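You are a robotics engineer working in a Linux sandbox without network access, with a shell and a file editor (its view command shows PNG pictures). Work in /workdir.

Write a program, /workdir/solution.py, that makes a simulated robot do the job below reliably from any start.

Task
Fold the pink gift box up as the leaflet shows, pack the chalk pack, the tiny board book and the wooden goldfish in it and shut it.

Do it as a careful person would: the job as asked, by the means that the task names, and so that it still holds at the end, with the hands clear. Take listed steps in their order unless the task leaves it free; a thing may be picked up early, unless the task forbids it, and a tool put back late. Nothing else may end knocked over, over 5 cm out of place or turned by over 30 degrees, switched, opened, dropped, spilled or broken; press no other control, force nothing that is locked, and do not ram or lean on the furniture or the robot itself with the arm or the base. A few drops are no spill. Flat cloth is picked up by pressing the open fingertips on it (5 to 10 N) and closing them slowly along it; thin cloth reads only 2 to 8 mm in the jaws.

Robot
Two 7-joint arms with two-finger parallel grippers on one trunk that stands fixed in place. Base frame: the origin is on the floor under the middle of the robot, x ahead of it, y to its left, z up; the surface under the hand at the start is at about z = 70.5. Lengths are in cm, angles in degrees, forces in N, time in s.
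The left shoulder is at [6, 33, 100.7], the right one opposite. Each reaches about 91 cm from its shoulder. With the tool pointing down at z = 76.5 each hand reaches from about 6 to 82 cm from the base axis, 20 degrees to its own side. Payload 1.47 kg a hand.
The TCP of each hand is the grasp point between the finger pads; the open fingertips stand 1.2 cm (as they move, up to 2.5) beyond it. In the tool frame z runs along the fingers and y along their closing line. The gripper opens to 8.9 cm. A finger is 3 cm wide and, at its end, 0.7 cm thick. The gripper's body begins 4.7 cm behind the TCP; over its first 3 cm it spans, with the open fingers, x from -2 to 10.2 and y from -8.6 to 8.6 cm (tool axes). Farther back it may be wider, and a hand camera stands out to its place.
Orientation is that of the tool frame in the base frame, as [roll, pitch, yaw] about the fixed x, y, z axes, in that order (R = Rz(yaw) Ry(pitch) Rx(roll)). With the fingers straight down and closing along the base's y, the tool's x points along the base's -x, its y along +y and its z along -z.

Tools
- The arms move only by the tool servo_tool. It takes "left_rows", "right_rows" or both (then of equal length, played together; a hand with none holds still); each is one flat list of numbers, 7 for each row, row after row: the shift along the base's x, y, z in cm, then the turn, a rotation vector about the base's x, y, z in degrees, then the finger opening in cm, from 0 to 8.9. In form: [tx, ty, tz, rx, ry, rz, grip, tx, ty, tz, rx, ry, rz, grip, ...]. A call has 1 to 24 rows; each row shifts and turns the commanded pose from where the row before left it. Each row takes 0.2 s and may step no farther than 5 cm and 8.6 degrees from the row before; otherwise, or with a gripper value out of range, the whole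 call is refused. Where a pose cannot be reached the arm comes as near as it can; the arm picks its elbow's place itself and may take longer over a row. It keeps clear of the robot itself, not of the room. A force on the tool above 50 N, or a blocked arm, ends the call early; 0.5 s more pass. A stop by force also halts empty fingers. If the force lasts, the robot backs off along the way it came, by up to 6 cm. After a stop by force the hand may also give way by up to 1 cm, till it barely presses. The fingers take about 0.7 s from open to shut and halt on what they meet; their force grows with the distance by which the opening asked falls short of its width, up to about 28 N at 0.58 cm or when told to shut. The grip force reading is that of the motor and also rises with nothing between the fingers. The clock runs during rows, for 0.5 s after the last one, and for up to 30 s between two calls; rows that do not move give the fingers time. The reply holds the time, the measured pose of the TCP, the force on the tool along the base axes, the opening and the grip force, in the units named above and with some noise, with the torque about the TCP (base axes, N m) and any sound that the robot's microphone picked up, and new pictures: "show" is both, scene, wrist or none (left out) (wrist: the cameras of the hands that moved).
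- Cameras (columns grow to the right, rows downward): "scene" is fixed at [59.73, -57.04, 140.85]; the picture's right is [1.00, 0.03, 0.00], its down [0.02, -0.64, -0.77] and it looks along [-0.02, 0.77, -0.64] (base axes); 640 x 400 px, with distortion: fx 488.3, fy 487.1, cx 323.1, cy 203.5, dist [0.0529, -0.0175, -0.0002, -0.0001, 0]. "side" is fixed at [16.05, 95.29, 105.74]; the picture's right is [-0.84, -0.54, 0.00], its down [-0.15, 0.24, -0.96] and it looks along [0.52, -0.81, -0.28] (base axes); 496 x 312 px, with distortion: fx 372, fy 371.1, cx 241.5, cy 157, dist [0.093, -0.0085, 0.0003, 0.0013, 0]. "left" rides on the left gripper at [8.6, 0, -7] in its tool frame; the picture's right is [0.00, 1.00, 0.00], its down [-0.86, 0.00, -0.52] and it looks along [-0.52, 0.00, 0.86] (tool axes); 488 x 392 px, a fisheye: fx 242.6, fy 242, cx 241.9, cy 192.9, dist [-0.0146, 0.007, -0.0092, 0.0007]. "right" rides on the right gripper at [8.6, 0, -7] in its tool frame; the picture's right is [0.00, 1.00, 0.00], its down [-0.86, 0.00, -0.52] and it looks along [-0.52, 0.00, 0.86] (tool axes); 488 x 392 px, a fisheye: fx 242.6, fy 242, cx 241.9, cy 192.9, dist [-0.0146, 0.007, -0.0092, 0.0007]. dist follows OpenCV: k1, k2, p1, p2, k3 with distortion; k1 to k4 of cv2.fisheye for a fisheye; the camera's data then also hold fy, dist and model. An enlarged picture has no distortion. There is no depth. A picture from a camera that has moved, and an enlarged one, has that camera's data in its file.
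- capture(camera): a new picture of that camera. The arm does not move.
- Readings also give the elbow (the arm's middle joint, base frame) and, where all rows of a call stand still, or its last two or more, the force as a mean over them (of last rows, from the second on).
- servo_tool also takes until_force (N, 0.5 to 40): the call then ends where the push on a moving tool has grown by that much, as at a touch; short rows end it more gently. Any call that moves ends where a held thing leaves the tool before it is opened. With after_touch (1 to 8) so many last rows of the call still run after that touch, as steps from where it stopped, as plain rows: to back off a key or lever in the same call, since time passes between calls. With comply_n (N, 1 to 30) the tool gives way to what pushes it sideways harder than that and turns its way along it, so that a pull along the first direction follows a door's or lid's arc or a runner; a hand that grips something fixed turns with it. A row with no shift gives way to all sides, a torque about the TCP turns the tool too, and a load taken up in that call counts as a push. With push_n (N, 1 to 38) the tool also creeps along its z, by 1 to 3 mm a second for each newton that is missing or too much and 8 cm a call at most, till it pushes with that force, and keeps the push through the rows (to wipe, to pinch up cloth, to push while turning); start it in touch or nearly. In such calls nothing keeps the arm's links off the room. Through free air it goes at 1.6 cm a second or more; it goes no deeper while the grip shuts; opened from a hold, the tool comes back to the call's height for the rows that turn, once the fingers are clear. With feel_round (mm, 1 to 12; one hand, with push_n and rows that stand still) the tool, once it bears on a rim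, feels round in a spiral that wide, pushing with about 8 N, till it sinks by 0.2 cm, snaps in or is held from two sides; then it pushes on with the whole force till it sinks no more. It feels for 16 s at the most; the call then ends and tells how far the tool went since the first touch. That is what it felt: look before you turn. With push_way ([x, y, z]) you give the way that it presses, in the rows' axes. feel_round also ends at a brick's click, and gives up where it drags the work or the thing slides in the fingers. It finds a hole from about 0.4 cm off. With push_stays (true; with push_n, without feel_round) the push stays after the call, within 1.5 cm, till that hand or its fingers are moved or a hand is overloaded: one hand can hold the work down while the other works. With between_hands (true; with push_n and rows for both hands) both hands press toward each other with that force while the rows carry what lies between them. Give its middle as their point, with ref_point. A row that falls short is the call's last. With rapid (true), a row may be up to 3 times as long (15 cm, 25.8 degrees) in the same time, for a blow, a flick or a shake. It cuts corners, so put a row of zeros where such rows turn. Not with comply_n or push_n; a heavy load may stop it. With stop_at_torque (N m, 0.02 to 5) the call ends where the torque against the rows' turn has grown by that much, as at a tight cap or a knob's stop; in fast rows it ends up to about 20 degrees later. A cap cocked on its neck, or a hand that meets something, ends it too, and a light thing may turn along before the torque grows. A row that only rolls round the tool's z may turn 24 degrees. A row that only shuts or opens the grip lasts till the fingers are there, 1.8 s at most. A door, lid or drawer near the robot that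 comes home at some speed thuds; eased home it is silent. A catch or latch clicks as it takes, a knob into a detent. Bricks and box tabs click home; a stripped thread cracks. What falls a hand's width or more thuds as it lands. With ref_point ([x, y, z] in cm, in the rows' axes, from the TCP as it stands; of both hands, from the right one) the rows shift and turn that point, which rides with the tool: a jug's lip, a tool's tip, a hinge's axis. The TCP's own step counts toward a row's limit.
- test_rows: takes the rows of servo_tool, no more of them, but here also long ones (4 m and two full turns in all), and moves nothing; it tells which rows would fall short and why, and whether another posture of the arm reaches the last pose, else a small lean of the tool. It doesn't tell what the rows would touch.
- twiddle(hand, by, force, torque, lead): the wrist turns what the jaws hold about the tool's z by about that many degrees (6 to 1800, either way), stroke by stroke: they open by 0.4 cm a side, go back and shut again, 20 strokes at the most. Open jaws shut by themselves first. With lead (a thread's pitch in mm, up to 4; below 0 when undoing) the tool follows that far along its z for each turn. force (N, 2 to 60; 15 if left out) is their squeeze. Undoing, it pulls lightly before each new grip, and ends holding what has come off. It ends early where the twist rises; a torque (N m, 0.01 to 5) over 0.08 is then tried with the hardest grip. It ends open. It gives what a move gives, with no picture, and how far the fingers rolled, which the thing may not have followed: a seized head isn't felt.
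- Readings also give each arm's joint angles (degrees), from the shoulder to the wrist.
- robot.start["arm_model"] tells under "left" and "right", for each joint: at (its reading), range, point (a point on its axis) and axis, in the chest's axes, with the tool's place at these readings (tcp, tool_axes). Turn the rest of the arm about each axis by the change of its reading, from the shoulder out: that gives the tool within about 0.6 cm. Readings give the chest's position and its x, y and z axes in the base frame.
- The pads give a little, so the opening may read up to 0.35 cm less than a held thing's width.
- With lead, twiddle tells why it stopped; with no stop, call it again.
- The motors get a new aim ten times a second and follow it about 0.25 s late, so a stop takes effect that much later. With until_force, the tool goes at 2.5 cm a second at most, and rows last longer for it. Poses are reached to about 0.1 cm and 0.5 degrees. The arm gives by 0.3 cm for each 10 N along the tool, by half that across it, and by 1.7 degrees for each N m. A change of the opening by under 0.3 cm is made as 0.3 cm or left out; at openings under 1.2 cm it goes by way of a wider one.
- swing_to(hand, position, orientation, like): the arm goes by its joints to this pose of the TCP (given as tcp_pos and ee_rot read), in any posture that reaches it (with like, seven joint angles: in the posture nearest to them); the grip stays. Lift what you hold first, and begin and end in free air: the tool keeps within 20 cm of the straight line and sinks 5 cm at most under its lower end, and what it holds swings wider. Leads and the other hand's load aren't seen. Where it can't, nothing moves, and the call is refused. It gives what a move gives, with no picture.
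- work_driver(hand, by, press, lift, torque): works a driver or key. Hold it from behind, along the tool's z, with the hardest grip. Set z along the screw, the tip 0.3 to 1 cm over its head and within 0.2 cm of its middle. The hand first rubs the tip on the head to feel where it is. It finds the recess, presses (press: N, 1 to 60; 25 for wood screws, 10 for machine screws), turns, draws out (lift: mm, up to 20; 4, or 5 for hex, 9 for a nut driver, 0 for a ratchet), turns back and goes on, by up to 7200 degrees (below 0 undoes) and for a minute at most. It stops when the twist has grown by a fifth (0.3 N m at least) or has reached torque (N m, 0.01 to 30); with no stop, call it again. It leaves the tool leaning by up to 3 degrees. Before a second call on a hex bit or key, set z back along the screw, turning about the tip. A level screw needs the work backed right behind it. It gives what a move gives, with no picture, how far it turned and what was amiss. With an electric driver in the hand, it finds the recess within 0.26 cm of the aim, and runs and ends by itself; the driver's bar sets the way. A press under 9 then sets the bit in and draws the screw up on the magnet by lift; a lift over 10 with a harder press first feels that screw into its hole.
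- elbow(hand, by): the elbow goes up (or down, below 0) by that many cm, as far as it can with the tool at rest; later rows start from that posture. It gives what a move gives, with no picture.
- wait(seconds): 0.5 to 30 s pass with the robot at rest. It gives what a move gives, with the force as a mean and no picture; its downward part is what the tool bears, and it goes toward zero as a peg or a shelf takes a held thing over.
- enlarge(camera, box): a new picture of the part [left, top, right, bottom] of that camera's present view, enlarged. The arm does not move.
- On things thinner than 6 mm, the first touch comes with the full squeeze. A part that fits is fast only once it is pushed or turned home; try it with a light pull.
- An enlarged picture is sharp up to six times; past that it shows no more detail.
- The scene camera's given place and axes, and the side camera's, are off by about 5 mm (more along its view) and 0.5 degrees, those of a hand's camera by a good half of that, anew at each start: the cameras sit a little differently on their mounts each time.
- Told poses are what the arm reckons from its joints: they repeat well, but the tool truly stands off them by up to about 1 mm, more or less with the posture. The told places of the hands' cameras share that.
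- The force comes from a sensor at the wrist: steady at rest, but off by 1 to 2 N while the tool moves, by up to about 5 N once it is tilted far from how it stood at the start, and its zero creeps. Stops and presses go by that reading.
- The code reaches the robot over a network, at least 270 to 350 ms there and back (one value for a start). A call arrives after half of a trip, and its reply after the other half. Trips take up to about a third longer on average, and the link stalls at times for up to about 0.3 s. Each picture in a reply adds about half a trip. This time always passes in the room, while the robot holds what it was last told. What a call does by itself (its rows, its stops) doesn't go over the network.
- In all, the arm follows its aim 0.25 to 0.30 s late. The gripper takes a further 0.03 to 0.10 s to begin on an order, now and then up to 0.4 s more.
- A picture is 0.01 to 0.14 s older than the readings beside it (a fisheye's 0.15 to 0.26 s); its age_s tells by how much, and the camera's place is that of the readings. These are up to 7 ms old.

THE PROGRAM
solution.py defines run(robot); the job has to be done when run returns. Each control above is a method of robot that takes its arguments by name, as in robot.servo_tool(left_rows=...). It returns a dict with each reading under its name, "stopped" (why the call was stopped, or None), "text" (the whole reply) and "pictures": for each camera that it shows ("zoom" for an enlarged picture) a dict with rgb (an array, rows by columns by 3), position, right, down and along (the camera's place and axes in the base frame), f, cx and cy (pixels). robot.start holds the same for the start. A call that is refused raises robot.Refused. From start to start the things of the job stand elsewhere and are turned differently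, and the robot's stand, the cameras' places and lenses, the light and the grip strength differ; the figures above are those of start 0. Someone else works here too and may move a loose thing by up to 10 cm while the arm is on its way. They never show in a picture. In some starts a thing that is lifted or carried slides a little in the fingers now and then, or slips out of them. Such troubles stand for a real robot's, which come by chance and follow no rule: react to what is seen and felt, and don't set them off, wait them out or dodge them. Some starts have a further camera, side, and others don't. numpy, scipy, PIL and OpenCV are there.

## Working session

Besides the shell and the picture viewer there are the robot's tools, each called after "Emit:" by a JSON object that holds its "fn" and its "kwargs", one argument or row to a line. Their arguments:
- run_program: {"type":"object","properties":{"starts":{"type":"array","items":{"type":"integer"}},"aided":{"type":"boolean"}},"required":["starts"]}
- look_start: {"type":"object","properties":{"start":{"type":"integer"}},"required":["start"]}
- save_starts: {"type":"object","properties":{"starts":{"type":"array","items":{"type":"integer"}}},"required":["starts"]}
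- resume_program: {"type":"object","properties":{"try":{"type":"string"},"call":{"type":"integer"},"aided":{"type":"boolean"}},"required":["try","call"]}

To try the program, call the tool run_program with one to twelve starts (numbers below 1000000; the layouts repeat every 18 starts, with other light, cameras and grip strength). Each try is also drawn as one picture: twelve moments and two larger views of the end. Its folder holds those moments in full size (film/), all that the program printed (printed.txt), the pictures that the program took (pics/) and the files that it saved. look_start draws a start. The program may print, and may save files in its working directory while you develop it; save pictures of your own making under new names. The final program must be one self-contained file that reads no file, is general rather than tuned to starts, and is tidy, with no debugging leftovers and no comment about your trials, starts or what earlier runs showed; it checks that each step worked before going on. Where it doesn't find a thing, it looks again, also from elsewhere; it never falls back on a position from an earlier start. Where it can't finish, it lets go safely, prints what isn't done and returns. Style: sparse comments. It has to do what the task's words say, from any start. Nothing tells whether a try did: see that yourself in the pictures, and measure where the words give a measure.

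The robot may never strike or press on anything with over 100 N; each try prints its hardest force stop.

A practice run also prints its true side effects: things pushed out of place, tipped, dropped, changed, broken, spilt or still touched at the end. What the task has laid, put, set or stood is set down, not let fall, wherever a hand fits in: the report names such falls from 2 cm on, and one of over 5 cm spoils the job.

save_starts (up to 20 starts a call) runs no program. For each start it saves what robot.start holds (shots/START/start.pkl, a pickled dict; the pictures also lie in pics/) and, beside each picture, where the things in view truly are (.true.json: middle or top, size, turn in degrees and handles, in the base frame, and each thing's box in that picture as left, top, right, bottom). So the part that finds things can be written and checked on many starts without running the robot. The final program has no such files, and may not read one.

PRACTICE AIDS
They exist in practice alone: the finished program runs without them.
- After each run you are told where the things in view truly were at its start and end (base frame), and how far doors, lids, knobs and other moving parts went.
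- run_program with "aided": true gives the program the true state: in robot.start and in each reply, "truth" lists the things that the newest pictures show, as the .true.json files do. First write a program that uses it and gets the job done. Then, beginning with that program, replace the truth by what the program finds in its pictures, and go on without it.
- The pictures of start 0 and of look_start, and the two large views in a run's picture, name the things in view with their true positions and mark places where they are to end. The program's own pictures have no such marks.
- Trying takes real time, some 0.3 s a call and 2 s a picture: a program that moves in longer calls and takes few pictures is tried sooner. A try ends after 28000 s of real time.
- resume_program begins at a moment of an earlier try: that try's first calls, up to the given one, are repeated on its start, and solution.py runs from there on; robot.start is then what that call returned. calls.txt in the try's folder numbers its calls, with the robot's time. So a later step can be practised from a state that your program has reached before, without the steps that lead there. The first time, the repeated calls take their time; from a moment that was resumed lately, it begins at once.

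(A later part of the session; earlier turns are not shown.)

```bash
cd /workdir && wc -l src/*.py && cat build.sh && cat dev/w1.py && cat src/a_core.py
```

```text
  377 src/a_core.py
  168 src/b_sight.py
  161 src/b_tfit.py
  224 src/c_ways.py
  502 src/d_ops.py
  213 src/e_main.py
  142 src/z_dev.py
 1787 total
#!/bin/bash
# dev build: ./build.sh dev/xN.py
cd /workdir; cat src/[a-y]_*.py src/z_dev.py $1 > solution.py; python3 -m pyflakes solution.py 2>/dev/null | grep -v redefinition; python3 -c "import ast;ast.parse(open('solution.py').read())"
WATCH.update(["lock_side","tuck","bend_flap","press_lid","fold_wing","raise_side","square_lid"])
"""Fold the pink mailer box, pack the three toys from the tray in it and shut it."""
import re
from collections import namedtuple

import cv2
import numpy as np
from scipy.spatial.transform import Rotation

TABLE = 70.5
TRAY = 71.1
CARD = 0.28
TOYS = {"chalk pack": (7.5, 4.2, 1.6), "wooden goldfish": (6.7, 3.6, 1.6), "tiny board book": (5.2, 5.2, 1.7)}
HAND = {1: "left", -1: "right"}
U, V, Z = np.eye(3)
FLIP = np.diag([1.0, -1.0, 1.0])
CAMERA = np.array([8.6, 0, -7])


class Failed(Exception):
    pass


# ---------------------------------------------------------------- geometry

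def vec(*values):
    return np.array(values, float)


def unit(v):
    return v / np.linalg.norm(v)


def sind(a):
    return np.sin(np.radians(a))


def cosd(a):
    return np.cos(np.radians(a))


def wrap(a):
    return (a + 180) % 360 - 180


def azimuth(v):
    return np.degrees(np.arctan2(v[1], v[0]))


def heading(a):
    return vec(cosd(a), sind(a), 0)


def rot(v):
    return cv2.Rodrigues(np.radians(np.asarray(v, float)))[0]


def rotvec(R):
    return np.degrees(Rotation.from_matrix(R).as_rotvec())


def span(a, b, step):
    return np.linspace(a, b, int(np.ceil(abs(b - a) / step)) + 1)


def tool(yaw, lean=0.0, toward=0.0):
    """Fingers down, camera side at azimuth yaw, the wrist leaning toward an azimuth."""
    return rot(lean * heading(toward + 90)) @ rot(yaw * Z) @ np.diag([1.0, -1.0, -1.0])


def tilt_of(R):
    size = np.hypot(R[0, 2], R[1, 2])
    return vec(R[1, 2], -R[0, 2], 0) / max(size, 1e-9) * np.degrees(np.arctan2(size, -R[2, 2]))


def yaw_of(R):
    return azimuth((R[0, 0] - R[1, 1], R[1, 0] + R[0, 1]))


def tip_length(grip):
    """How far the fingertips stand beyond the TCP."""
    return np.sqrt(5.5 ** 2 - (grip / 2 - 0.9) ** 2) - 2.99


def tips_at(point, R, grip, pad=None):
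    """The pose with the fingertips at a point: their middle, or the pad on the side `pad`."""
    side = 0 if pad is None else np.sign(R[:, 1] @ pad) * grip / 2
    return point - R @ vec(0, side, tip_length(grip)), R, grip


def tips_of(pose):
    return pose[0] + pose[1][:, 2] * tip_length(pose[2])


def opened(pose, grip):
    return pose[0], pose[1], grip


def shifted(pose, by):
    return pose[0] + by, pose[1], pose[2]


def backed(pose, by):
    return shifted(pose, -by * pose[1][:, 2])


# ---------------------------------------------------------------- the blank

def _both(half):
    return half + [(u, -v) for u, v in reversed(half) if v]


def _panels():
    """name: (parent, point on the crease, crease axis, outline); u runs to the lid, v to the left."""
    notch = [(-11.15 + 1.05 * cosd(a), 1.05 * sind(a)) for a in (90, 60, 30, 0)]
    corner = [(24.65 + 2.1 * sind(a), 5.1 + 2.1 * cosd(a)) for a in (0, 22.5, 45, 67.5, 90)]
    ear = [(5.68, 8.5), (5.68, 13.0), (6.1, 13.42), (9.38, 13.42), (10.73, 10.95), (10.93, 8.5)]
    inner = [(-5.15, 15.31), (-4.85, 20.82), (-3.85, 20.82), (-3.65, 21.1), (-2.05, 21.1), (-1.85, 20.82)]
    panels = {
        "floor": (None, None, None, _both([(-5.4, 8.83), (5.4, 8.83)])),
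        "front": ("floor", -5.4 * U, V, _both([(-5.4, 8.5), (-11.15, 8.5)] + notch)),
        "back": ("floor", 5.4 * U, -V, _both([(5.4, 8.5), (11.2, 8.5)])),
        "lid": ("back", 11.2 * U, -V, _both([(11.2, 7.82), (21.55, 7.82)])),
        "flap": ("lid", 21.55 * U, -V, _both([(21.55, 7.2)] + corner)),
    }
    for s, name in HAND.items():
        for part, parent, crease, outline in (
                ("front ear", "front", 8.5, [(-u, v) for u, v in ear]),
                ("back ear", "back", 8.5, ear),
                ("wing", "lid", 7.82, [(11.35, 7.82), (11.6, 8.8), (12.3, 9.85), (13.9, 11.35), (15.9, 12.55),
                                       (19.38, 12.55), (20.97, 7.82)]),
                ("outer", "floor", 8.83, [(-5.53, 8.83), (-5.53, 14.65), (5.53, 14.65), (5.53, 8.83)]),
                ("top", name + " outer", 14.65, [(-5.15, 14.65), (-5.15, 15.31), (5.15, 15.31), (5.15, 14.65)]),
                ("inner", name + " top", 15.31, inner + [(-u, v) for u, v in inner[::-1]])):
            panels[name + " " + part] = (parent, s * crease * V, s * U, [(u, s * v) for u, v in outline])
    return panels


def _rim(outline, step):
    corners = np.c_[outline, np.zeros(len(outline))]
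    return np.concatenate([np.linspace(a, b, int(np.linalg.norm(b - a) / step) + 1, endpoint=False)
                           for a, b in zip(corners, np.roll(corners, -1, 0))])


PANELS = _panels()
RIMS = {name: _rim(panel[3], 2.0) for name, panel in PANELS.items()}


def panel_frames(angles):
    """For each panel, the turn and shift that take the flat blank's (u, v, 0) to its middle plane in the box frame."""
    frames = {}
    for name, (parent, point, axis, _) in PANELS.items():
        R, t = frames[name] = frames.get(parent, (np.eye(3), CARD / 2 * Z))
        if angles.get(name):
            Q = rot(axis * angles[name])
            frames[name] = R @ Q, t + R @ (point - Q @ point)
    return frames


def outside_at(name, angles, u, v):
    """A point on a panel's outer face, and the panel's axes."""
    R, t = panel_frames(angles)[name]
    return t + R @ vec(u, v, -CARD / 2), R


class Box:
    def __init__(self, x, y, yaw, angles=()):
        self.place = vec(x, y, yaw)
        self.angles = dict.fromkeys(PANELS, 0.0) | dict(angles)

    @property
    def centre(self):
        return vec(*self.place[:2], TABLE)

    @property
    def axes(self):
        return rot(self.place[2] * Z)

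    def point(self, p):
        return self.centre + np.asarray(p) @ self.axes.T

    def local(self, points):
        return (points - self.centre) @ self.axes

    def outline(self):
        """Points along the edges of all panels, in the box frame."""
        return np.concatenate([t + RIMS[name] @ R.T for name, (R, t) in panel_frames(self.angles).items()])

    def world(self, way, side=1):
        """Poses planned in the box frame for its left side, in the base frame for the given side."""
        M = np.eye(3) if side > 0 else FLIP
        return [(self.point(M @ p), self.axes @ M @ R @ M, g) for p, R, g in way]


# ---------------------------------------------------------------- the arms

class Arm:
    GIRTH = vec(8, 8, 9, 9, 8, 6, 4.5, 6)

    def __init__(self, start, name):
        model, chest = start["arm_model"][name], vec(*start["chest position"])
        self.sign = 1 if name == "right" else -1
        self.at, self.limits = np.array(model["at"]), np.array(model["range"])
        self.points = np.array(model["point"]) + chest
        self.axes = np.array([unit(vec(*a)) for a in model["axis"]])
        self.tcp = np.array(model["tcp"]) + chest
        self.R = Rotation.from_matrix(np.array(model["tool_axes"]).T).as_matrix()
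        self.shoulder = self.points[0]

    def twist(self, p, R):
        """The camera side's azimuth, counted from the direction in which the arm stretches."""
        return wrap(yaw_of(R) - azimuth(p - self.shoulder))

    def forward(self, q):
        R, t, points, axes = np.tile(np.eye(3), (len(q), 1, 1)), np.zeros((len(q), 3)), [], []
        for p, a, turn in zip(self.points, self.axes, np.radians(q - self.at).T):
            points.append(R @ p + t)
            axes.append(R @ a)
            R = R @ Rotation.from_rotvec(np.outer(turn, a)).as_matrix()
            t = points[-1] - R @ p
        return R @ self.tcp + t, R @ self.R, np.stack(points, 1), np.stack(axes, 1)

    def solve(self, poses, spare=1.0):
        """Elbow-up joint angles for each pose, kept `spare` from their limits, and by how much they miss it."""
        p, R = np.array([pose[0] for pose in poses]), np.array([pose[1] for pose in poses])
        q = np.array([(self.sign * azimuth(a - self.shoulder), 25, 0, 100, 0, 50, -self.sign * self.twist(a, b))
                      for a, b in zip(p, R)])
        low, high = self.limits.T + [[spare], [-spare]]
        free = np.ones((len(q), 1, 7))
        for i in range(24):
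            x, Q, points, axes = self.forward(q)
            miss = np.c_[(p - x) / 30, Rotation.from_matrix(R @ Q.mT).as_rotvec()][..., None]
            J = np.concatenate([np.cross(axes, x[:, None] - points) / 30, axes], 2).mT * free
            ease = -np.radians(q * [0, 0, 0.5 * (i < 12), 0, 0, 0, 0])[..., None]
            damping = (1e-4 + 0.02 * miss.mT @ miss) * np.eye(6)
            step = np.degrees(J.mT @ np.linalg.solve(J @ J.mT + damping, miss - J @ ease) + ease)[..., 0]
            step /= np.maximum(1, np.abs(step).max(1, keepdims=True) / 20)
            q = np.clip(q + step, low, high)
            free = ((low < q) & (q < high) | (i < 12))[:, None]
        return q, 30 * np.linalg.norm(miss[..., 0], axis=1)

    def shortfall(self, poses, margin=1.0):
        """Zero for each pose that the arm reaches with `margin` cm and some degrees in each joint to spare."""
        farther = [(p + margin * unit(p - 15 * R[:, 2] - self.shoulder), R) for p, R, _ in poses]
        wound = np.abs([self.twist(p, R) for p, R in farther]) - 168 + 4 * margin
        across = [21 + 1.6 * margin - np.linalg.norm((p - 20 * R[:, 2] - FLIP @ self.shoulder)[:2]) for p, R, _ in poses]
        q, miss = self.solve(farther, 1 + 3 * margin)
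        folded = 19.7 + 1.4 * margin - np.linalg.norm(self.forward(q)[2][:, 5] - self.shoulder, axis=1)
        return np.maximum(0, [miss - 0.1, wound / 5, across, folded]).sum(0)

    def balls(self, poses):
        """For each pose, the middles of balls of radius GIRTH that stand for the arm and its hand."""
        p, R, joints, _ = self.forward(self.solve(poses)[0])
        shoulder, elbow, wrist = joints[:, 0], joints[:, 3], joints[:, 5]
        return np.stack([(shoulder + elbow) / 2, elbow, 0.65 * elbow + 0.35 * wrist, 0.3 * elbow + 0.7 * wrist,
                         wrist, joints[:, 6], p - 9 * R[..., 2], p + R @ CAMERA], 1)


class Robot:
    """Collects the hands' ways, as lists of (TCP, axes, opening), and plays them in as few calls as it can."""

    def __init__(self, robot):
        self.api, self.reading = robot, robot.start
        self.arms = {s: Arm(robot.start, name) for s, name in HAND.items()}
        self.queue = {s: [] for s in HAND}
        self.sent = {s: self.measured(s) for s in HAND}
        self.carrying, self.clicks = False, 0

    def call(self, control, **arguments):
        self.reading = getattr(self.api, control)(**arguments)
        self.clicks += "".join(re.findall("heard:.*", self.reading["text"])).count("click")
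        return self.reading

    def measured(self, s):
        r, name = self.reading, HAND[s]
        R = Rotation.from_euler("xyz", r[name + "_ee_rot"], degrees=True).as_matrix()
        return vec(*r[name + "_tcp_pos"]), R, float(np.clip(r[name + "_grip_width"], 0, 8.9))

    def aim(self, s):
        return self.queue[s][-1] if self.queue[s] else self.sent[s]

    def pose(self, s):
        self.play()
        return self.measured(s)

    def force(self, s):
        self.play()
        return vec(*self.reading.get(HAND[s] + "_mean force", self.reading[HAND[s] + "_wrist_force"]))

    def crowding(self, s, poses, others):
        """Zero for each pose in which this arm keeps well clear of the other one in all of its poses."""
        mine, theirs = self.arms[s].balls(poses), self.arms[-s].balls(others)
        gaps = np.linalg.norm(mine[:, None, :, None] - theirs[:, None], axis=-1) - Arm.GIRTH - Arm.GIRTH[:, None]
        return np.maximum(0, 7 - gaps.min((1, 2, 3)))

    def move(self, s, way, step=3.0, turn=7.0, rest=0, together=False, **options):
        """A move with options of the servo tool is played at once; it returns whether until_force ended it."""
        if options or self.queue[-s] and not together:
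            self.play()
        for p1, R1, g1 in way:
            p, R, g = self.aim(s)
            spin = rotvec(R1 @ R.T)
            n = max(1, int(np.ceil(max(np.linalg.norm(p1 - p) / step, np.linalg.norm(spin) / turn) - 1e-6)))
            self.queue[s] += [(p + (p1 - p) * f, rot(spin * f) @ R, g + (g1 - g) * f) for f in np.arange(1, n + 1) / n]
        self.queue[s] += [self.aim(s)] * rest
        return bool(options) and self.play(**options)

    def play(self, show="none", **options):
        count = max(map(len, self.queue.values()))
        ways = {s: way + way[-1:] * (count - len(way)) for s, way in self.queue.items() if way}
        self.queue, first = {s: [] for s in HAND}, 0
        while first < count:
            last, rows = min(count, first + 24), {}
            for s, way in ways.items():
                steps = [[*(b[0] - a[0]), *rotvec(b[1] @ a[1].T), b[2]] for a, b in zip([self.sent[s]] + way[first:], way[first:last])]
                rows[HAND[s] + "_rows"] = np.ravel(steps).round(5).tolist()
            reply = self.call("servo_tool", **rows, **options, **({"show": show} if last == count and show != "none" else {}))
            why = reply["stopped"] or ""
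            for s, way in ways.items():
                missed = "out of reach" in reply["text"] and np.linalg.norm(self.measured(s)[0] - way[last - 1][0]) > 1.2
                self.sent[s] = opened(self.measured(s), way[last - 1][2]) if why else way[last - 1]
                if missed and not why:
                    raise Failed("the %s hand can't reach" % HAND[s])
            if "left the tool" in why and not self.carrying:
                row = int(re.search(r"row (\d+)", why + " row 24").group(1))
                for s, way in ways.items():
                    self.move(s, way[min(first + row, last) - 1:], 4.5, 8.4, together=True)
                return self.play(show, **options)
            if why and "until_force" in options and not re.search("limit|blocked|left the tool", why):
                return True
            if why:
                raise Failed(why.split(" (the readings")[0])
            first = last
        return False

    def stay(self, s, rows, **options):
        return self.move(s, [], rest=rows, **options)

    def grip(self, s, opening, step=9.0):
        self.move(s, [opened(self.aim(s), g) for g in span(self.aim(s)[2], opening, step)[1:]], rest=2)

    def wait(self, seconds):
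        self.play()
        self.call("wait", seconds=seconds)

    def settle(self, *hands, show="none"):
        """In free air a hand is where it is told to be, whatever a push or a stop has added to its aim."""
        for s in hands:
            self.stay(s, 2, together=True)
        self.play(show)
        self.sent.update({s: opened(self.measured(s), self.sent[s][2]) for s in hands})

    def straighten(self, s):
        """Takes the arm back to its elbow-up posture if it has wandered off; only well clear of things."""
        p, R, _ = self.pose(s)
        natural, miss = self.arms[s].solve([(p, R)])
        if miss[0] < 0.1 and np.abs(natural[0] - self.reading[HAND[s] + "_joint angles"]).max() > 55:
            try:
                self.call("swing_to", hand=HAND[s], position=p.tolist(), like=natural[0].tolist(),
                          orientation=Rotation.from_matrix(R).as_euler("xyz", degrees=True).tolist())
            except self.api.Refused:
                return
            self.settle(s)

    def glide(self, s, pose, together=False):
        """A move in free air: it rises early, sinks late and turns the wrist the way round in which it has room."""
        arm, ends = self.arms[s], (self.aim(s), pose)
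        (a, b), (tilt0, tilt1) = map(tips_of, ends), (tilt_of(end[1]) for end in ends)
        twist0, twist1 = (arm.twist(tips_of(end), end[1]) for end in ends)
        corner = vec(*min(a, b, key=lambda point: point[2])[:2], max(a[2], b[2]))
        length = 2 * max(np.linalg.norm(corner - a), np.linalg.norm(corner - b))
        sweep = twist1 - twist0 + azimuth(b - arm.shoulder) - azimuth(a - arm.shoulder)
        n, way = int(max(length / 4.6, np.hypot(np.linalg.norm(tilt1 - tilt0), sweep) / 7.3)) + 1, []
        for f in np.arange(1, n + 1) / n:
            point = (1 - f) ** 2 * a + 2 * f * (1 - f) * corner + f ** 2 * b
            yaw = azimuth(point - arm.shoulder) + twist0 + (twist1 - twist0) * f
            way.append(tips_at(point, rot(tilt0 + (tilt1 - tilt0) * f) @ tool(yaw), ends[0][2] + (pose[2] - ends[0][2]) * f))
        self.move(s, way, step=4.95, turn=8.55, together=together)
```

```bash
cd /workdir && cat src/e_main.py
```

```text
    def spot_toy(self, toy, view):
        place = find_toy(toy, view, TRAY, self.room.from_things > 0.5)
        if place is not None:
            self.toys[toy] = place
        return place

    def seek_toy(self, toy):
        """Looks where the toy was last, then over the tray and on the way to the box."""
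        tray, beside = self.room.tray[:2], self.box.point(-18 * V)[:2]
        for spot in (self.toys.get(toy, tray)[:2], tray, beside, tray + (10, 0), tray - (0, 12), self.box.place[:2]):
            self.bot.glide(-1, self.outlook(-1, height=31.0, away=15.0, box=Box(*spot, 0)))
            if self.spot_toy(toy, *self.views(-1)) is not None:
                return
        raise Failed("the %s isn't to be seen" % toy)

    def grasp_for(self, toy):
        """The best pose across the toy's width, with its lean and depth; it leans toward its camera side only."""
        (length, width, height), (x, y, yaw, *_), arm = TOYS[toy], self.toys[toy], self.bot.arms[-1]
        floor = TRAY if self.room.from_tray[cells(vec(x, y))] < 0 else TABLE
        body = np.array([(10.4, 0, -8), (0, 8.6, -6), (0, -8.6, -6), (0, 0, -20)])
        options = []
        for lean in (10, 20, 30):
            depth = 1.28 - 1.6 * sind(lean) - 0.3 * (length == width)
            for side in yaw + np.arange(0, 360, 90 if length == width else 180):
                pose = tips_at(vec(x, y, floor + height - depth), tool(side, lean, side), width)
                near_box = np.maximum(0, ((8, 15, 24) - np.abs(self.box.local(pose[0] + body @ pose[1].T))).min(1)).max()
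                fingers = pose[0] + np.outer((1, -1), pose[1][:, 1]) * (width / 2 + 1.2)
                crowded = sum(np.maximum(0, 1.6 + other[4] / 2 - np.linalg.norm(fingers[:, :2] - other[:2], axis=1)).max()
                              for name, other in self.toys.items() if name != toy and name not in self.packed)
                short = arm.shortfall([pose, shifted(pose, 6 * Z)] + self.box.world([stow_pose(0.9, 0, 1.2, lean, width)])).max()
                options.append((short + near_box + crowded + lean / 100 + abs(arm.twist(*pose[:2]) - 60) / 2000, lean, depth, pose))
        return min(options, key=lambda option: option[0])[1:]

    def take(self, toy):
        bot, width = self.bot, TOYS[toy][1]
        if toy not in self.toys:
            self.seek_toy(toy)
        lean, depth, pose = self.grasp_for(toy)
        for _ in range(8):
            bot.glide(-1, opened(shifted(pose, 6 * Z), width + 2.4))
            if self.spot_toy(toy, *self.views(-1)) is None:
                self.seek_toy(toy)
            lean, depth, pose = self.grasp_for(toy)
            if np.linalg.norm(pose[0] + 6 * Z - bot.aim(-1)[0]) > 1.2 or np.linalg.norm(rotvec(pose[1] @ bot.aim(-1)[1].T)) > 12:
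                continue
            wide = opened(pose, width + 1.7)
            bot.move(-1, [shifted(wide, 2.2 * Z)], step=1.5)
            if bot.move(-1, [wide], step=0.4, until_force=5):
                self.lift(-1, 0.2)
            short = (bot.aim(-1)[0] - pose[0])[2]
            if short < 0.8:
                bot.grip(-1, width - 0.6, step=0.5)
                if abs(bot.pose(-1)[2] - width + 0.1) < 0.42:
                    return lean, depth - short
                bot.grip(-1, min(8.9, max(width, bot.pose(-1)[2]) + 1.7))
            self.lift(-1, 2)
        raise Failed("the fingers don't get hold of the " + toy)

    def stow(self, toy, lean, depth):
        """Carries the toy low and round to the box's right side, then over its wall and down."""
        bot, (length, width, height), (v, clear) = self.bot, TOYS[toy], SLOTS[toy]
        taken = bot.aim(-1)

        def at(u, v, z):
            return opened(self.box.world([stow_pose(u, v, z, lean, width)])[0], taken[2])

        bot.carrying = True
        bot.move(-1, [shifted(taken, 1.5 * Z), shifted(taken, 3.2 * Z)], step=0.7)
        bot.move(-1, [shifted(bot.aim(-1), min(0, tips_of(self.planned(-1))[1] - 27) * self.box.axes[:, 1])], step=2.0)
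        bot.glide(-1, at(-1, -27, 4.4))
        bot.play()
        if not self.update(self.views(1)):
            raise Failed("the box isn't to be seen")
        low = CARD + height - depth + clear
        bot.move(-1, [at(-1, -18, 4.4), at(-1, -15, 8.2), at(-1, v, 8.2)], step=2.0)
        for u in (0.7, -0.1):
            bot.move(-1, [at(u, v, 7.6)], step=1.0)
            if not bot.move(-1, [at(u, v, low + 0.6)], step=0.5, until_force=4):
                bot.move(-1, [at(u, v, low - 0.3 * (not clear))], step=0.15, until_force=3)
            if tips_of(bot.pose(-1))[2] - TABLE < 4.6:
                break
        else:
            raise Failed("the %s doesn't go down into the box" % toy)
        bot.carrying = False
        bot.grip(-1, width + 0.6)
        self.lift(-1, 2)

    def put_back(self, taken):
        """Sets a toy that is still in the fingers down where it was taken."""
        bot = self.bot
        if bot.pose(-1)[2] > bot.aim(-1)[2] + 0.15:
            bot.move(-1, [shifted(bot.aim(-1), max(0, TABLE + 9 - tips_of(bot.aim(-1))[2]) * Z)], step=1.0)
            bot.glide(-1, shifted(taken, 7 * Z))
            bot.move(-1, [taken], step=0.4, until_force=4)

    def spread(self, v):
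        """Opens the fingers between the two toys in the box, to make room for the third."""
        def at(grip, height):
            return stow_pose(0.7, -v, height, 10, grip)

        self.go(-1, [at(0.0, 8), at(0.0, 2.8)], step=1.5)
        if not self.go(-1, [at(0.0, 1.2)], step=0.4, until_force=3):
            self.bot.grip(-1, 4.6, step=0.4)
            self.bot.grip(-1, 4.0)
        self.lift(-1, 2)

    def rise_inside(self):
        """Takes the right hand to where it looks down into the box."""
        if np.abs(tips_of(self.planned(-1))[:2]).max() < 6:
            self.go(-1, [shifted(self.planned(-1), max(0, 9 - tips_of(self.planned(-1))[2]) * Z), PEEK], step=2.0)
        else:
            self.stand_back(1, self.box.world([PEEK]))
            self.glide(-1, shifted(PEEK, 14 * V))
            self.go(-1, [PEEK])

    def look_inside(self):
        self.rise_inside()
        views = self.views(-1, 1)
        if not self.update(views[1:]):
            self.go(-1, [shifted(PEEK, 22 * V)])
            self.look()
            self.rise_inside()
            views = self.views(-1)
        floor = footprint([rectangle(10.8, 16.2)], self.box.place, 0.5)
        found = {toy: find_toy(toy, views[0], TABLE + CARD, floor) for toy in TOYS}
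        self.packed = {toy: place for toy, place in found.items() if place is not None}

    def pack(self, toy):
        if self.holder or self.plan(FOR_PACKING, (-1,))[1] is not None:
            self.bring(FOR_PACKING, -1)
            self.let_go()
        self.stand_back(1, self.box.world([PEEK]))
        if SLOTS[toy][1] and len(self.packed) == 2:
            (left, a), (right, b) = sorted(((self.box.local(vec(*p[:2], 0))[1], TOYS[t][1]) for t, p in self.packed.items()), reverse=True)
            if 1.5 < left - a / 2 - right - b / 2 < 5.6:
                self.rise_inside()
                self.spread((left - a / 2 + right + b / 2) / 2)
                self.rise_inside()
        if tips_of(self.planned(-1))[1] < 15:
            self.go(-1, [shifted(self.planned(-1), (20 - tips_of(self.planned(-1))[1]) * V)], step=4.0)
        grasp = self.take(toy)
        taken = self.bot.aim(-1)
        try:
            self.stow(toy, *grasp)
        except Failed:
            self.put_back(taken)
            raise

    def work(self, what, done, step, look=None):
        """Repeats a step, told how often it has been tried, until a look shows that it is done."""
        self.caution, troubled = 0.0, False
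        for attempt in range(6):
            try:
                if troubled:
                    self.retreat()
                    self.look()
                    if look:
                        look()
                    troubled = False
                if done():
                    return
                if attempt < 5:
                    step(attempt)
                    (look or self.look)()
            except Failed as why:
                print("%s: %s" % (what, why))
                troubled = True
                if re.search("reach|blocked", str(why)):
                    self.caution += 0.7
                    self.tolerated.clear()
        raise Failed("couldn't " + what)

    def fold_side(self, s):
        def angle(*parts):
            return self.angle(*parts, side=s)

        self.work("square the lid", lambda: self.angle("back") > 81 and self.angle("back", "lid") < 94, lambda n: self.square_lid(4 * n))
        self.work("raise the %s wall" % HAND[s], lambda: angle("outer") > 35 and angle("top", "inner") > 36, lambda n: self.raise_side(s))
        self.work("lock the %s wall" % HAND[s], lambda: s in self.seated and angle("outer") > 82, lambda n: self.lock_side(s, 26 + 2 * n))

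    def do(self):
        angle, work = self.angle, self.work
        for view in self.survey():
            for toy in TOYS:
                self.spot_toy(toy, view)
        work("fold the front wall", lambda: angle("front") > 70, lambda n: self.fold_front())
        work("lift the lid", lambda: angle("lid") > 8 or angle("back") > 18, lambda n: self.prise_lid(8.5 + 1.5 * n))
        work("lift the back wall", lambda: angle("back") > 18, lambda n: self.lift_back())
        work("fold the back wall", lambda: angle("back") > 80, lambda n: self.push_back(148 + 3 * n))
        for s in (-1, 1):
            work("fold the %s ears" % HAND[s], lambda: not self.unfolded_ears(s), lambda n: self.fold_ears(s, 160 + 3 * n))
        for s in (1, -1):
            self.fold_side(s)
        for toy in TOYS:
            work("pack the " + toy, lambda: toy in self.packed, lambda n: self.pack(toy), self.look_inside)
        self.go(-1, [shifted(self.planned(-1), 14 * V)])
        self.look()
        for s in (-1, 1):
            work("fold the %s wing" % HAND[s], lambda: angle("wing", side=s) > 84, lambda n: self.fold_wing(s, 162 + 4 * n))
        work("bend the flap", lambda: angle("flap") > 36, lambda n: self.bend_flap(93 + 8 * n))
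        work("tuck the flap in", lambda: angle("lid") > 72 and angle("flap") > 70, lambda n: self.tuck(2 * n))
        work("shut the lid", lambda: angle("lid") > 87, lambda n: self.press_lid())
        self.let_go()
        self.look()


def run(robot):
    job = Job(robot)
    try:
        job.do()
    except Failed as why:
        print("Not done:", why)
        job.retreat()
```

```bash
cd /workdir && cat src/c_ways.py
```

```text
# ---------------------------------------------------------------- ways of the fingertips (box frame, left side)

HIGH = 26.0
BESIDE, ABOVE, LOW = vec(-99, 19, 12), vec(-99, -99, HIGH), vec(-99, -99, 12)
FINGERTIPS = np.array([(x * a, y * b, z) for a in (1, -1) for b in (1, -1) for x, y, z in (
    (1.2, 0.65, 0), (1.48, 0.65, -0.12), (1.6, 0.65, -0.4), (0.7, 1.3, -1.0))])


def between(keys, steps=6):
    return [key for a, b in zip(keys, keys[1:]) for key in np.linspace(a, b, steps, endpoint=False)] + [keys[-1]]


def porch(pose, by, side):
    """The way in to a pose: from at least so far out and up as `side` says, then along the fingers."""
    near = backed(pose, by)
    return [shifted(near, np.maximum(0, side - tips_of(near))), near]


def poke(point, normal, R):
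    """Shut fingers that touch a face at this point."""
    return tips_at(point - normal * np.max(FINGERTIPS @ R.T @ normal), R, 0.0)


def pad_behind(edge, along, normal, R, grip, depth, outward):
    """The outer pad behind a panel's edge, with the fingertip `depth` past that edge."""
    if R[:, 2] @ normal < 0:
        return tips_at(edge + depth * R[:, 2], R, grip, outward)
    return tips_at(edge - depth * along - 1.3 * abs(R[:, 0] @ normal) * normal, R, grip, outward)


def look_pose(around, height, away, askew):
    R = tool(around - askew, 18, around)
    return away * heading(around) + height * Z - R @ CAMERA, R, 8.9


USUAL = (120, 105, 90, 135, 60, 150)
LID_PRESS = tips_at(vec(-3.6, 0, 6.1), tool(90), 0.0)


def front_way(a):
    edge, axes = outside_at("front", {"front": a}, -11.15, 3.5)
    R = rot(-np.interp(a, [0, 45, 90], [30, 15, 0]) * V) @ rot(-np.interp(a, [45, 100], [0, 15]) * U) @ tool(90)
    grip = np.interp(a, [60, 110], [5.5, 3.0])
    return pad_behind(edge, -axes[:, 0], axes[:, 2], R, grip, np.interp(a, [0, 45], [2.0, 1.3]), -U)


WING_EDGE, WING_OUTWARD = vec(20.2, 10.2, 0), vec(0.948, 0.317, 0)


def prise_way(lid, past):
    """Shut fingers flat against the wing's edge, `past` beyond it."""
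    point, _ = outside_at("left wing", {"lid": lid}, *(WING_EDGE - past * WING_OUTWARD)[:2])
    return poke(point, -WING_OUTWARD, tool(108.5))


def back_lift_way(a, lid):
    """The outer pad under the flap's left edge; it turns to stay flat on that edge."""
    edge, _ = outside_at("flap", {"back": a, "lid": lid}, np.interp(a, [0, 62], [23.5, 24.5]), 7.2)
    R = rot(-34 * U) @ tool(-np.degrees(np.arctan2(sind(34) * sind(a + lid), cosd(a + lid))))
    return tips_at(edge + min(2.6, (edge[2] - 0.55) / cosd(34)) * R[:, 2], R, 4.0, U + V)


def back_way(a, lid, u, lean=0.0):
    """Shut fingers behind the lid with their tips at u; short of upright their side meets the flap's edge."""
    edge, axes = outside_at("lid", {"back": a, "lid": lid}, 26.75, -2)
    R = rot(lean * V) @ tool(0, max(0, 20 - 2 * lean), 90)
    if a + lid + lean < 90:
        return tips_at(edge + R @ vec(1.6, 0, 27.15 - u), R, 0.0)
    return poke(edge - (26.75 - u) * axes[:, 0], axes[:, 2], R)


def ear_way(wall, wall_angle, b):
    """Shut fingers low on the ear, where their push hardly tilts its wall."""
    ear, front = "left " + wall + " ear", wall == "front"
    point, axes = outside_at(ear, {wall: wall_angle, ear: b}, -7.4 if front else 7.1, 12.1)
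    toward = np.interp(b, [90, 150], [110, 95]) if front else np.interp(b, [0, 70, 150], [62, 118, 128])
    return poke(point, axes[:, 2], tool(20, 48, toward))


def lid_grip(back, lid, out=0):
    """The pads on the lid from above; they lie across its crease with the flap."""
    point, axes = outside_at("lid", {"back": back, "lid": lid}, 20.4, 3.3)
    R = rot(-(back + lid - 90) * V) @ tool(90, out, 90)
    return tips_at(point + CARD / 2 * axes[:, 2], R, CARD)


def side_tool(out, forward):
    return rot(-out * U) @ rot(-forward * V) @ tool(0)


def side_angles(a, b):
    top = np.interp(b, [0, 26, 48, 115, 162, 180], [0, 14, 27, 97, 97, 82])
    return {"left outer": a, "left top": top, "left inner": b - top}


def side_way(a, b, depth):
    """The outer pad behind the inner wall, with the outer wall raised by a and the inner one by b more."""
    edge, axes = outside_at("left inner", side_angles(a, b), -1.5, 20.82)
    R = side_tool(38, np.interp(a, [40, 85], [0, 15]))
    return pad_behind(edge, axes[:, 1], axes[:, 2], R, 5.0, depth, V)


SIDE_KEYS = [(7, 8, 2.0), (20, 14, 2.2), (40, 20, 2.6), (90, 25, 3.0), (90, 67, 2.55), (90, 110, 2.1)]


def side_fork_way(a, b):
    """The outer finger backs the outer wall while the inner one rolls the inner wall over; the palm ends above their top."""
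    point, axes = outside_at("left inner", side_angles(a, b), 1.5, 15.31 + np.interp(b, [90, 150, 180], [2.8, 3.9, 3.1]))
    R = side_tool(np.interp(a + b, [140, 180, 225], [36, 25, 0]), 40)
    point = point - 1.3 * abs(R[:, 0] @ axes[:, 2]) * axes[:, 2]
    outer = np.interp(b, [50, 90, 120, 180], [10.4, 9.4, 9.15, 8.98]) + 8 * cosd(a)
    return tips_at(point, R, min(4.5, (outer - point[1]) / abs(R[1, 1])), -V)


def stow_pose(u, v, height, lean, grip):
    return tips_at(vec(u, v, height), tool(180, lean, 180), grip)


PEEK = stow_pose(-2, 0, 15, 15, 8.9)


def wing_way(back, lid, b):
    point, axes = outside_at("left wing", {"back": back, "lid": lid, "left wing": b}, 17.3, 11.4)
    toward = np.interp(b, [0, 70, 160], [70, 110, 135])
    return poke(point, axes[:, 2], tool(toward + 180, 68, toward))


def flap_grip(back, lid, f):
    """From the side, so that bending the flap only rolls the wrist."""
    point, axes = outside_at("flap", {"back": back, "lid": lid, "flap": f}, 25.5, 4.5)
    R = rot(-(back + lid + f - 90) * V) @ tool(90, 82, 90)
    return tips_at(point + CARD / 2 * axes[:, 2], R, CARD)


FLAP_KEYS = [(2.6, 20.5), (2.4, 19.3), (1.3, 17.8), (0.5, 16.4), (0.2, 15.4), (-0.1, 14.6)]
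WEDGE_KEYS = [(16, 108, 2.5, 4.2, 15), (18, 109, 2.7, 4.2, 15), (30, 110, 4.2, 4.1, 8), (45, 111, 5.5, 4.0, 0),
              (56, 111, 5.5, 4.0, 0), (62, 111, 5.5, 3.9, 0), (67, 110, 5.5, 3.6, 0)]
LID_KEYS = [(67, 15, 5.8, 5.5), (69, 12, 7.0, 5.5), (76, 5, 7.5, 5.2), (83, 0, 7.5, 4.5)]


def flap_way(u, z):
    """The front finger presses the flap down; the back one waits behind the lid."""
    return tips_at(vec(u, 1.15, z), tool(90, np.interp(z, [14.6, 19.3], [15, 28]), 90), 7.0, -U)


def wedge_way(lid, flap, on_lid, on_flap, out):
    """One fingertip on the lid and one on the flap, each so far from the crease between them."""
    angles = {"back": 90, "lid": lid, "flap": flap}
    a, b = outside_at("lid", angles, 21.55 - on_lid, 1)[0], outside_at("flap", angles, 21.55 + on_flap, 1)[0]
    tilt = rot(-np.degrees(np.arctan2(a[2] - b[2], a[0] - b[0])) * V)
    return tips_at(a + tilt @ Z * 1.25 * sind(out), tilt @ tool(90, out, 90), np.linalg.norm(a - b), U)


def lid_way(lid, lean, grip, on_lid):
    point, _ = outside_at("lid", {"back": 90, "lid": lid}, 21.55 - on_lid, 1)
    return tips_at(point, rot(-lean * V) @ tool(90), grip, U)


# How the other hand holds the box, and from which side it comes; a hold with an opening is a pinch.
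Hold = namedtuple("Hold", "pose side opening", defaults=(BESIDE, None))
DRAG = Hold(tips_at(vec(1, 2, CARD), tool(90), 8.4), LOW)
HOLD_MIDDLE = Hold(poke(vec(2.8, 1.0, CARD), -Z, tool(0, 40, 90)))
HOLD_FLOOR = Hold(poke(vec(0.7, 6.0, CARD), -Z, tool(228, 40, 90)))
HOLD_SIDE = Hold(poke(vec(0.3, 13.8, CARD), -Z, tool(0, 40, 90)))
CLAMP = Hold(tips_at(vec(-5.4, 4.2, 3.2), tool(90, 30, 90), CARD), BESIDE, 3.5)
SIDE_CLAMP = Hold(tips_at(vec(-0.7, 8.5, 4.5), tool(0, 47, 180), 0.9), BESIDE, 3.5)
LID_CLAMP = Hold(lid_grip(90, 0, 35), ABOVE, 6.0)
BACKING = Hold(poke(vec(5.54, 0, 4.3), -U, tool(-30, 60, 55)))


# ---------------------------------------------------------------- where the box has to lie for each step

class Needs:
    """Poses of the working hand, holds of the other one, and spots (u, v) that must be on the table or past its edge."""

    def __init__(self, work, holds, on_table=((-5.4, 4.2), (-5.4, -4.2)), off_table=()):
        self.work, self.holds = work, holds
        self.other = [pose for hold in holds for pose in entered([hold.pose], 8 if hold.opening else 6, hold.side)]
        self.on_table, self.off_table = (np.array([(*p, 0) for p in spots]).reshape(-1, 3) for spots in (on_table, off_table))

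    def ways(self, s):
        return [(hand, way) for hand, way in ((s, self.work), (-s, self.other)) if way]

    def lack_of_room(self, s, places, room, margin):
        body = np.array([(0, 1, 2.4), (0, -1, 2.4), (0, 8.6, -6), (0, -8.6, -6), (10.4, 0, -8), (0, 0, -20)])
        points = [pose[0] + (body + np.outer([1, -1, 0, 0, 0, 0], V) * pose[2] / 2) @ pose[1].T
                  for pose in (Box(0, 0, 0).world(way, hand) for hand, way in self.ways(s)) for pose in pose]
        lack = np.maximum(0, 1.8 + margin - room.clearance(placed(np.concatenate(points) - TABLE * Z, places)).min(1))
        on, off = (placed(spots * (1, s, 1), places)[..., 0] - room.edge for spots in (self.on_table, self.off_table))
        return lack + np.maximum(0, 0.3 + 0.7 * margin - on).sum(1) + np.maximum(0, off + 0.9 + 0.9 * margin).sum(1)

    def lack_of_reach(self, s, places, arms, margin):
        return sum(arms[hand].shortfall([pose for place in places for pose in Box(*place).world(way, hand)], 0.7 + 1.8 * margin)
                   .reshape(len(places), -1).max(1) for hand, way in self.ways(s))


def placed(points, places):
    """Points of the box frame in the base frame, for each of several places of the box."""
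    turns = Rotation.from_euler("z", places[:, 2:], degrees=True).as_matrix()
    return points @ turns.mT + np.c_[places[:, :2], np.full(len(places), TABLE)][:, None]


def entered(way, by, side):
    return porch(way[0], by, side) + way


FOR_FRONT = Needs(entered([shifted(front_way(0), -2 * U)] + [front_way(a) for a in (45, 90, 148)], 2, LOW),
                  [HOLD_MIDDLE], on_table=[(-2, 0)], off_table=[(-10, 1.9), (-10, 5.1)])
FOR_BACK = Needs(entered([prise_way(0, -2.5)], 0, LOW) + entered([shifted(back_lift_way(0, 12), 2.5 * V), back_lift_way(63, 35)], 0, LOW)
                 + entered([shifted(back_way(28, 18, 23.5), 3 * U), back_way(98, 33, 24)], 0, LOW + 6 * Z)
                 + entered([back_way(68, 17, 12, 24), back_way(148, 12, 11.6, 5)], 0, ABOVE),
                 [HOLD_MIDDLE, HOLD_FLOOR, HOLD_SIDE], on_table=[(-1, 0), (-2, -7), (-2, -14.2)])
FOR_EARS = Needs([pose for wall in ("back", "front") for pose in entered([ear_way(wall, 85, b) for b in (-20, 30, 90, 158)], 7, BESIDE)],
                 [CLAMP])
FOR_SIDE = Needs(entered([shifted(side_way(*SIDE_KEYS[0]), V)] + [side_way(*key) for key in SIDE_KEYS[2:]], 5, BESIDE)
                 + [side_fork_way(25, 57), side_fork_way(90, 120)] + entered([side_fork_way(90, 180)], 6, BESIDE), [CLAMP])
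FOR_SQUARING = Needs(entered([lid_grip(75, 18), lid_grip(98, -20)], 9, ABOVE), [CLAMP])
FOR_PACKING = Needs([stow_pose(0.7, v, z, lean, 5) for v, lean in ((-3.2, 10), (3.2, 10), (0, 20)) for z in (1.2, 9)] + [PEEK], [])
FOR_WING = Needs(entered([wing_way(90, 0, b) for b in (-25, 70, 165)], 7, BESIDE), [LID_CLAMP])
FOR_FLAP = Needs(entered([flap_grip(90, 0, 0), flap_grip(90, 0, 92)], 9, BESIDE), [SIDE_CLAMP])
FOR_SHUTTING = Needs(entered([flap_way(*FLAP_KEYS[0]), flap_way(*FLAP_KEYS[-1]), wedge_way(*WEDGE_KEYS[3]), LID_PRESS], 4.5, ABOVE),
                     [BACKING._replace(pose=shifted(BACKING.pose, 2 * U))], on_table=[(-5.5, 9), (-5.5, -9)])
```

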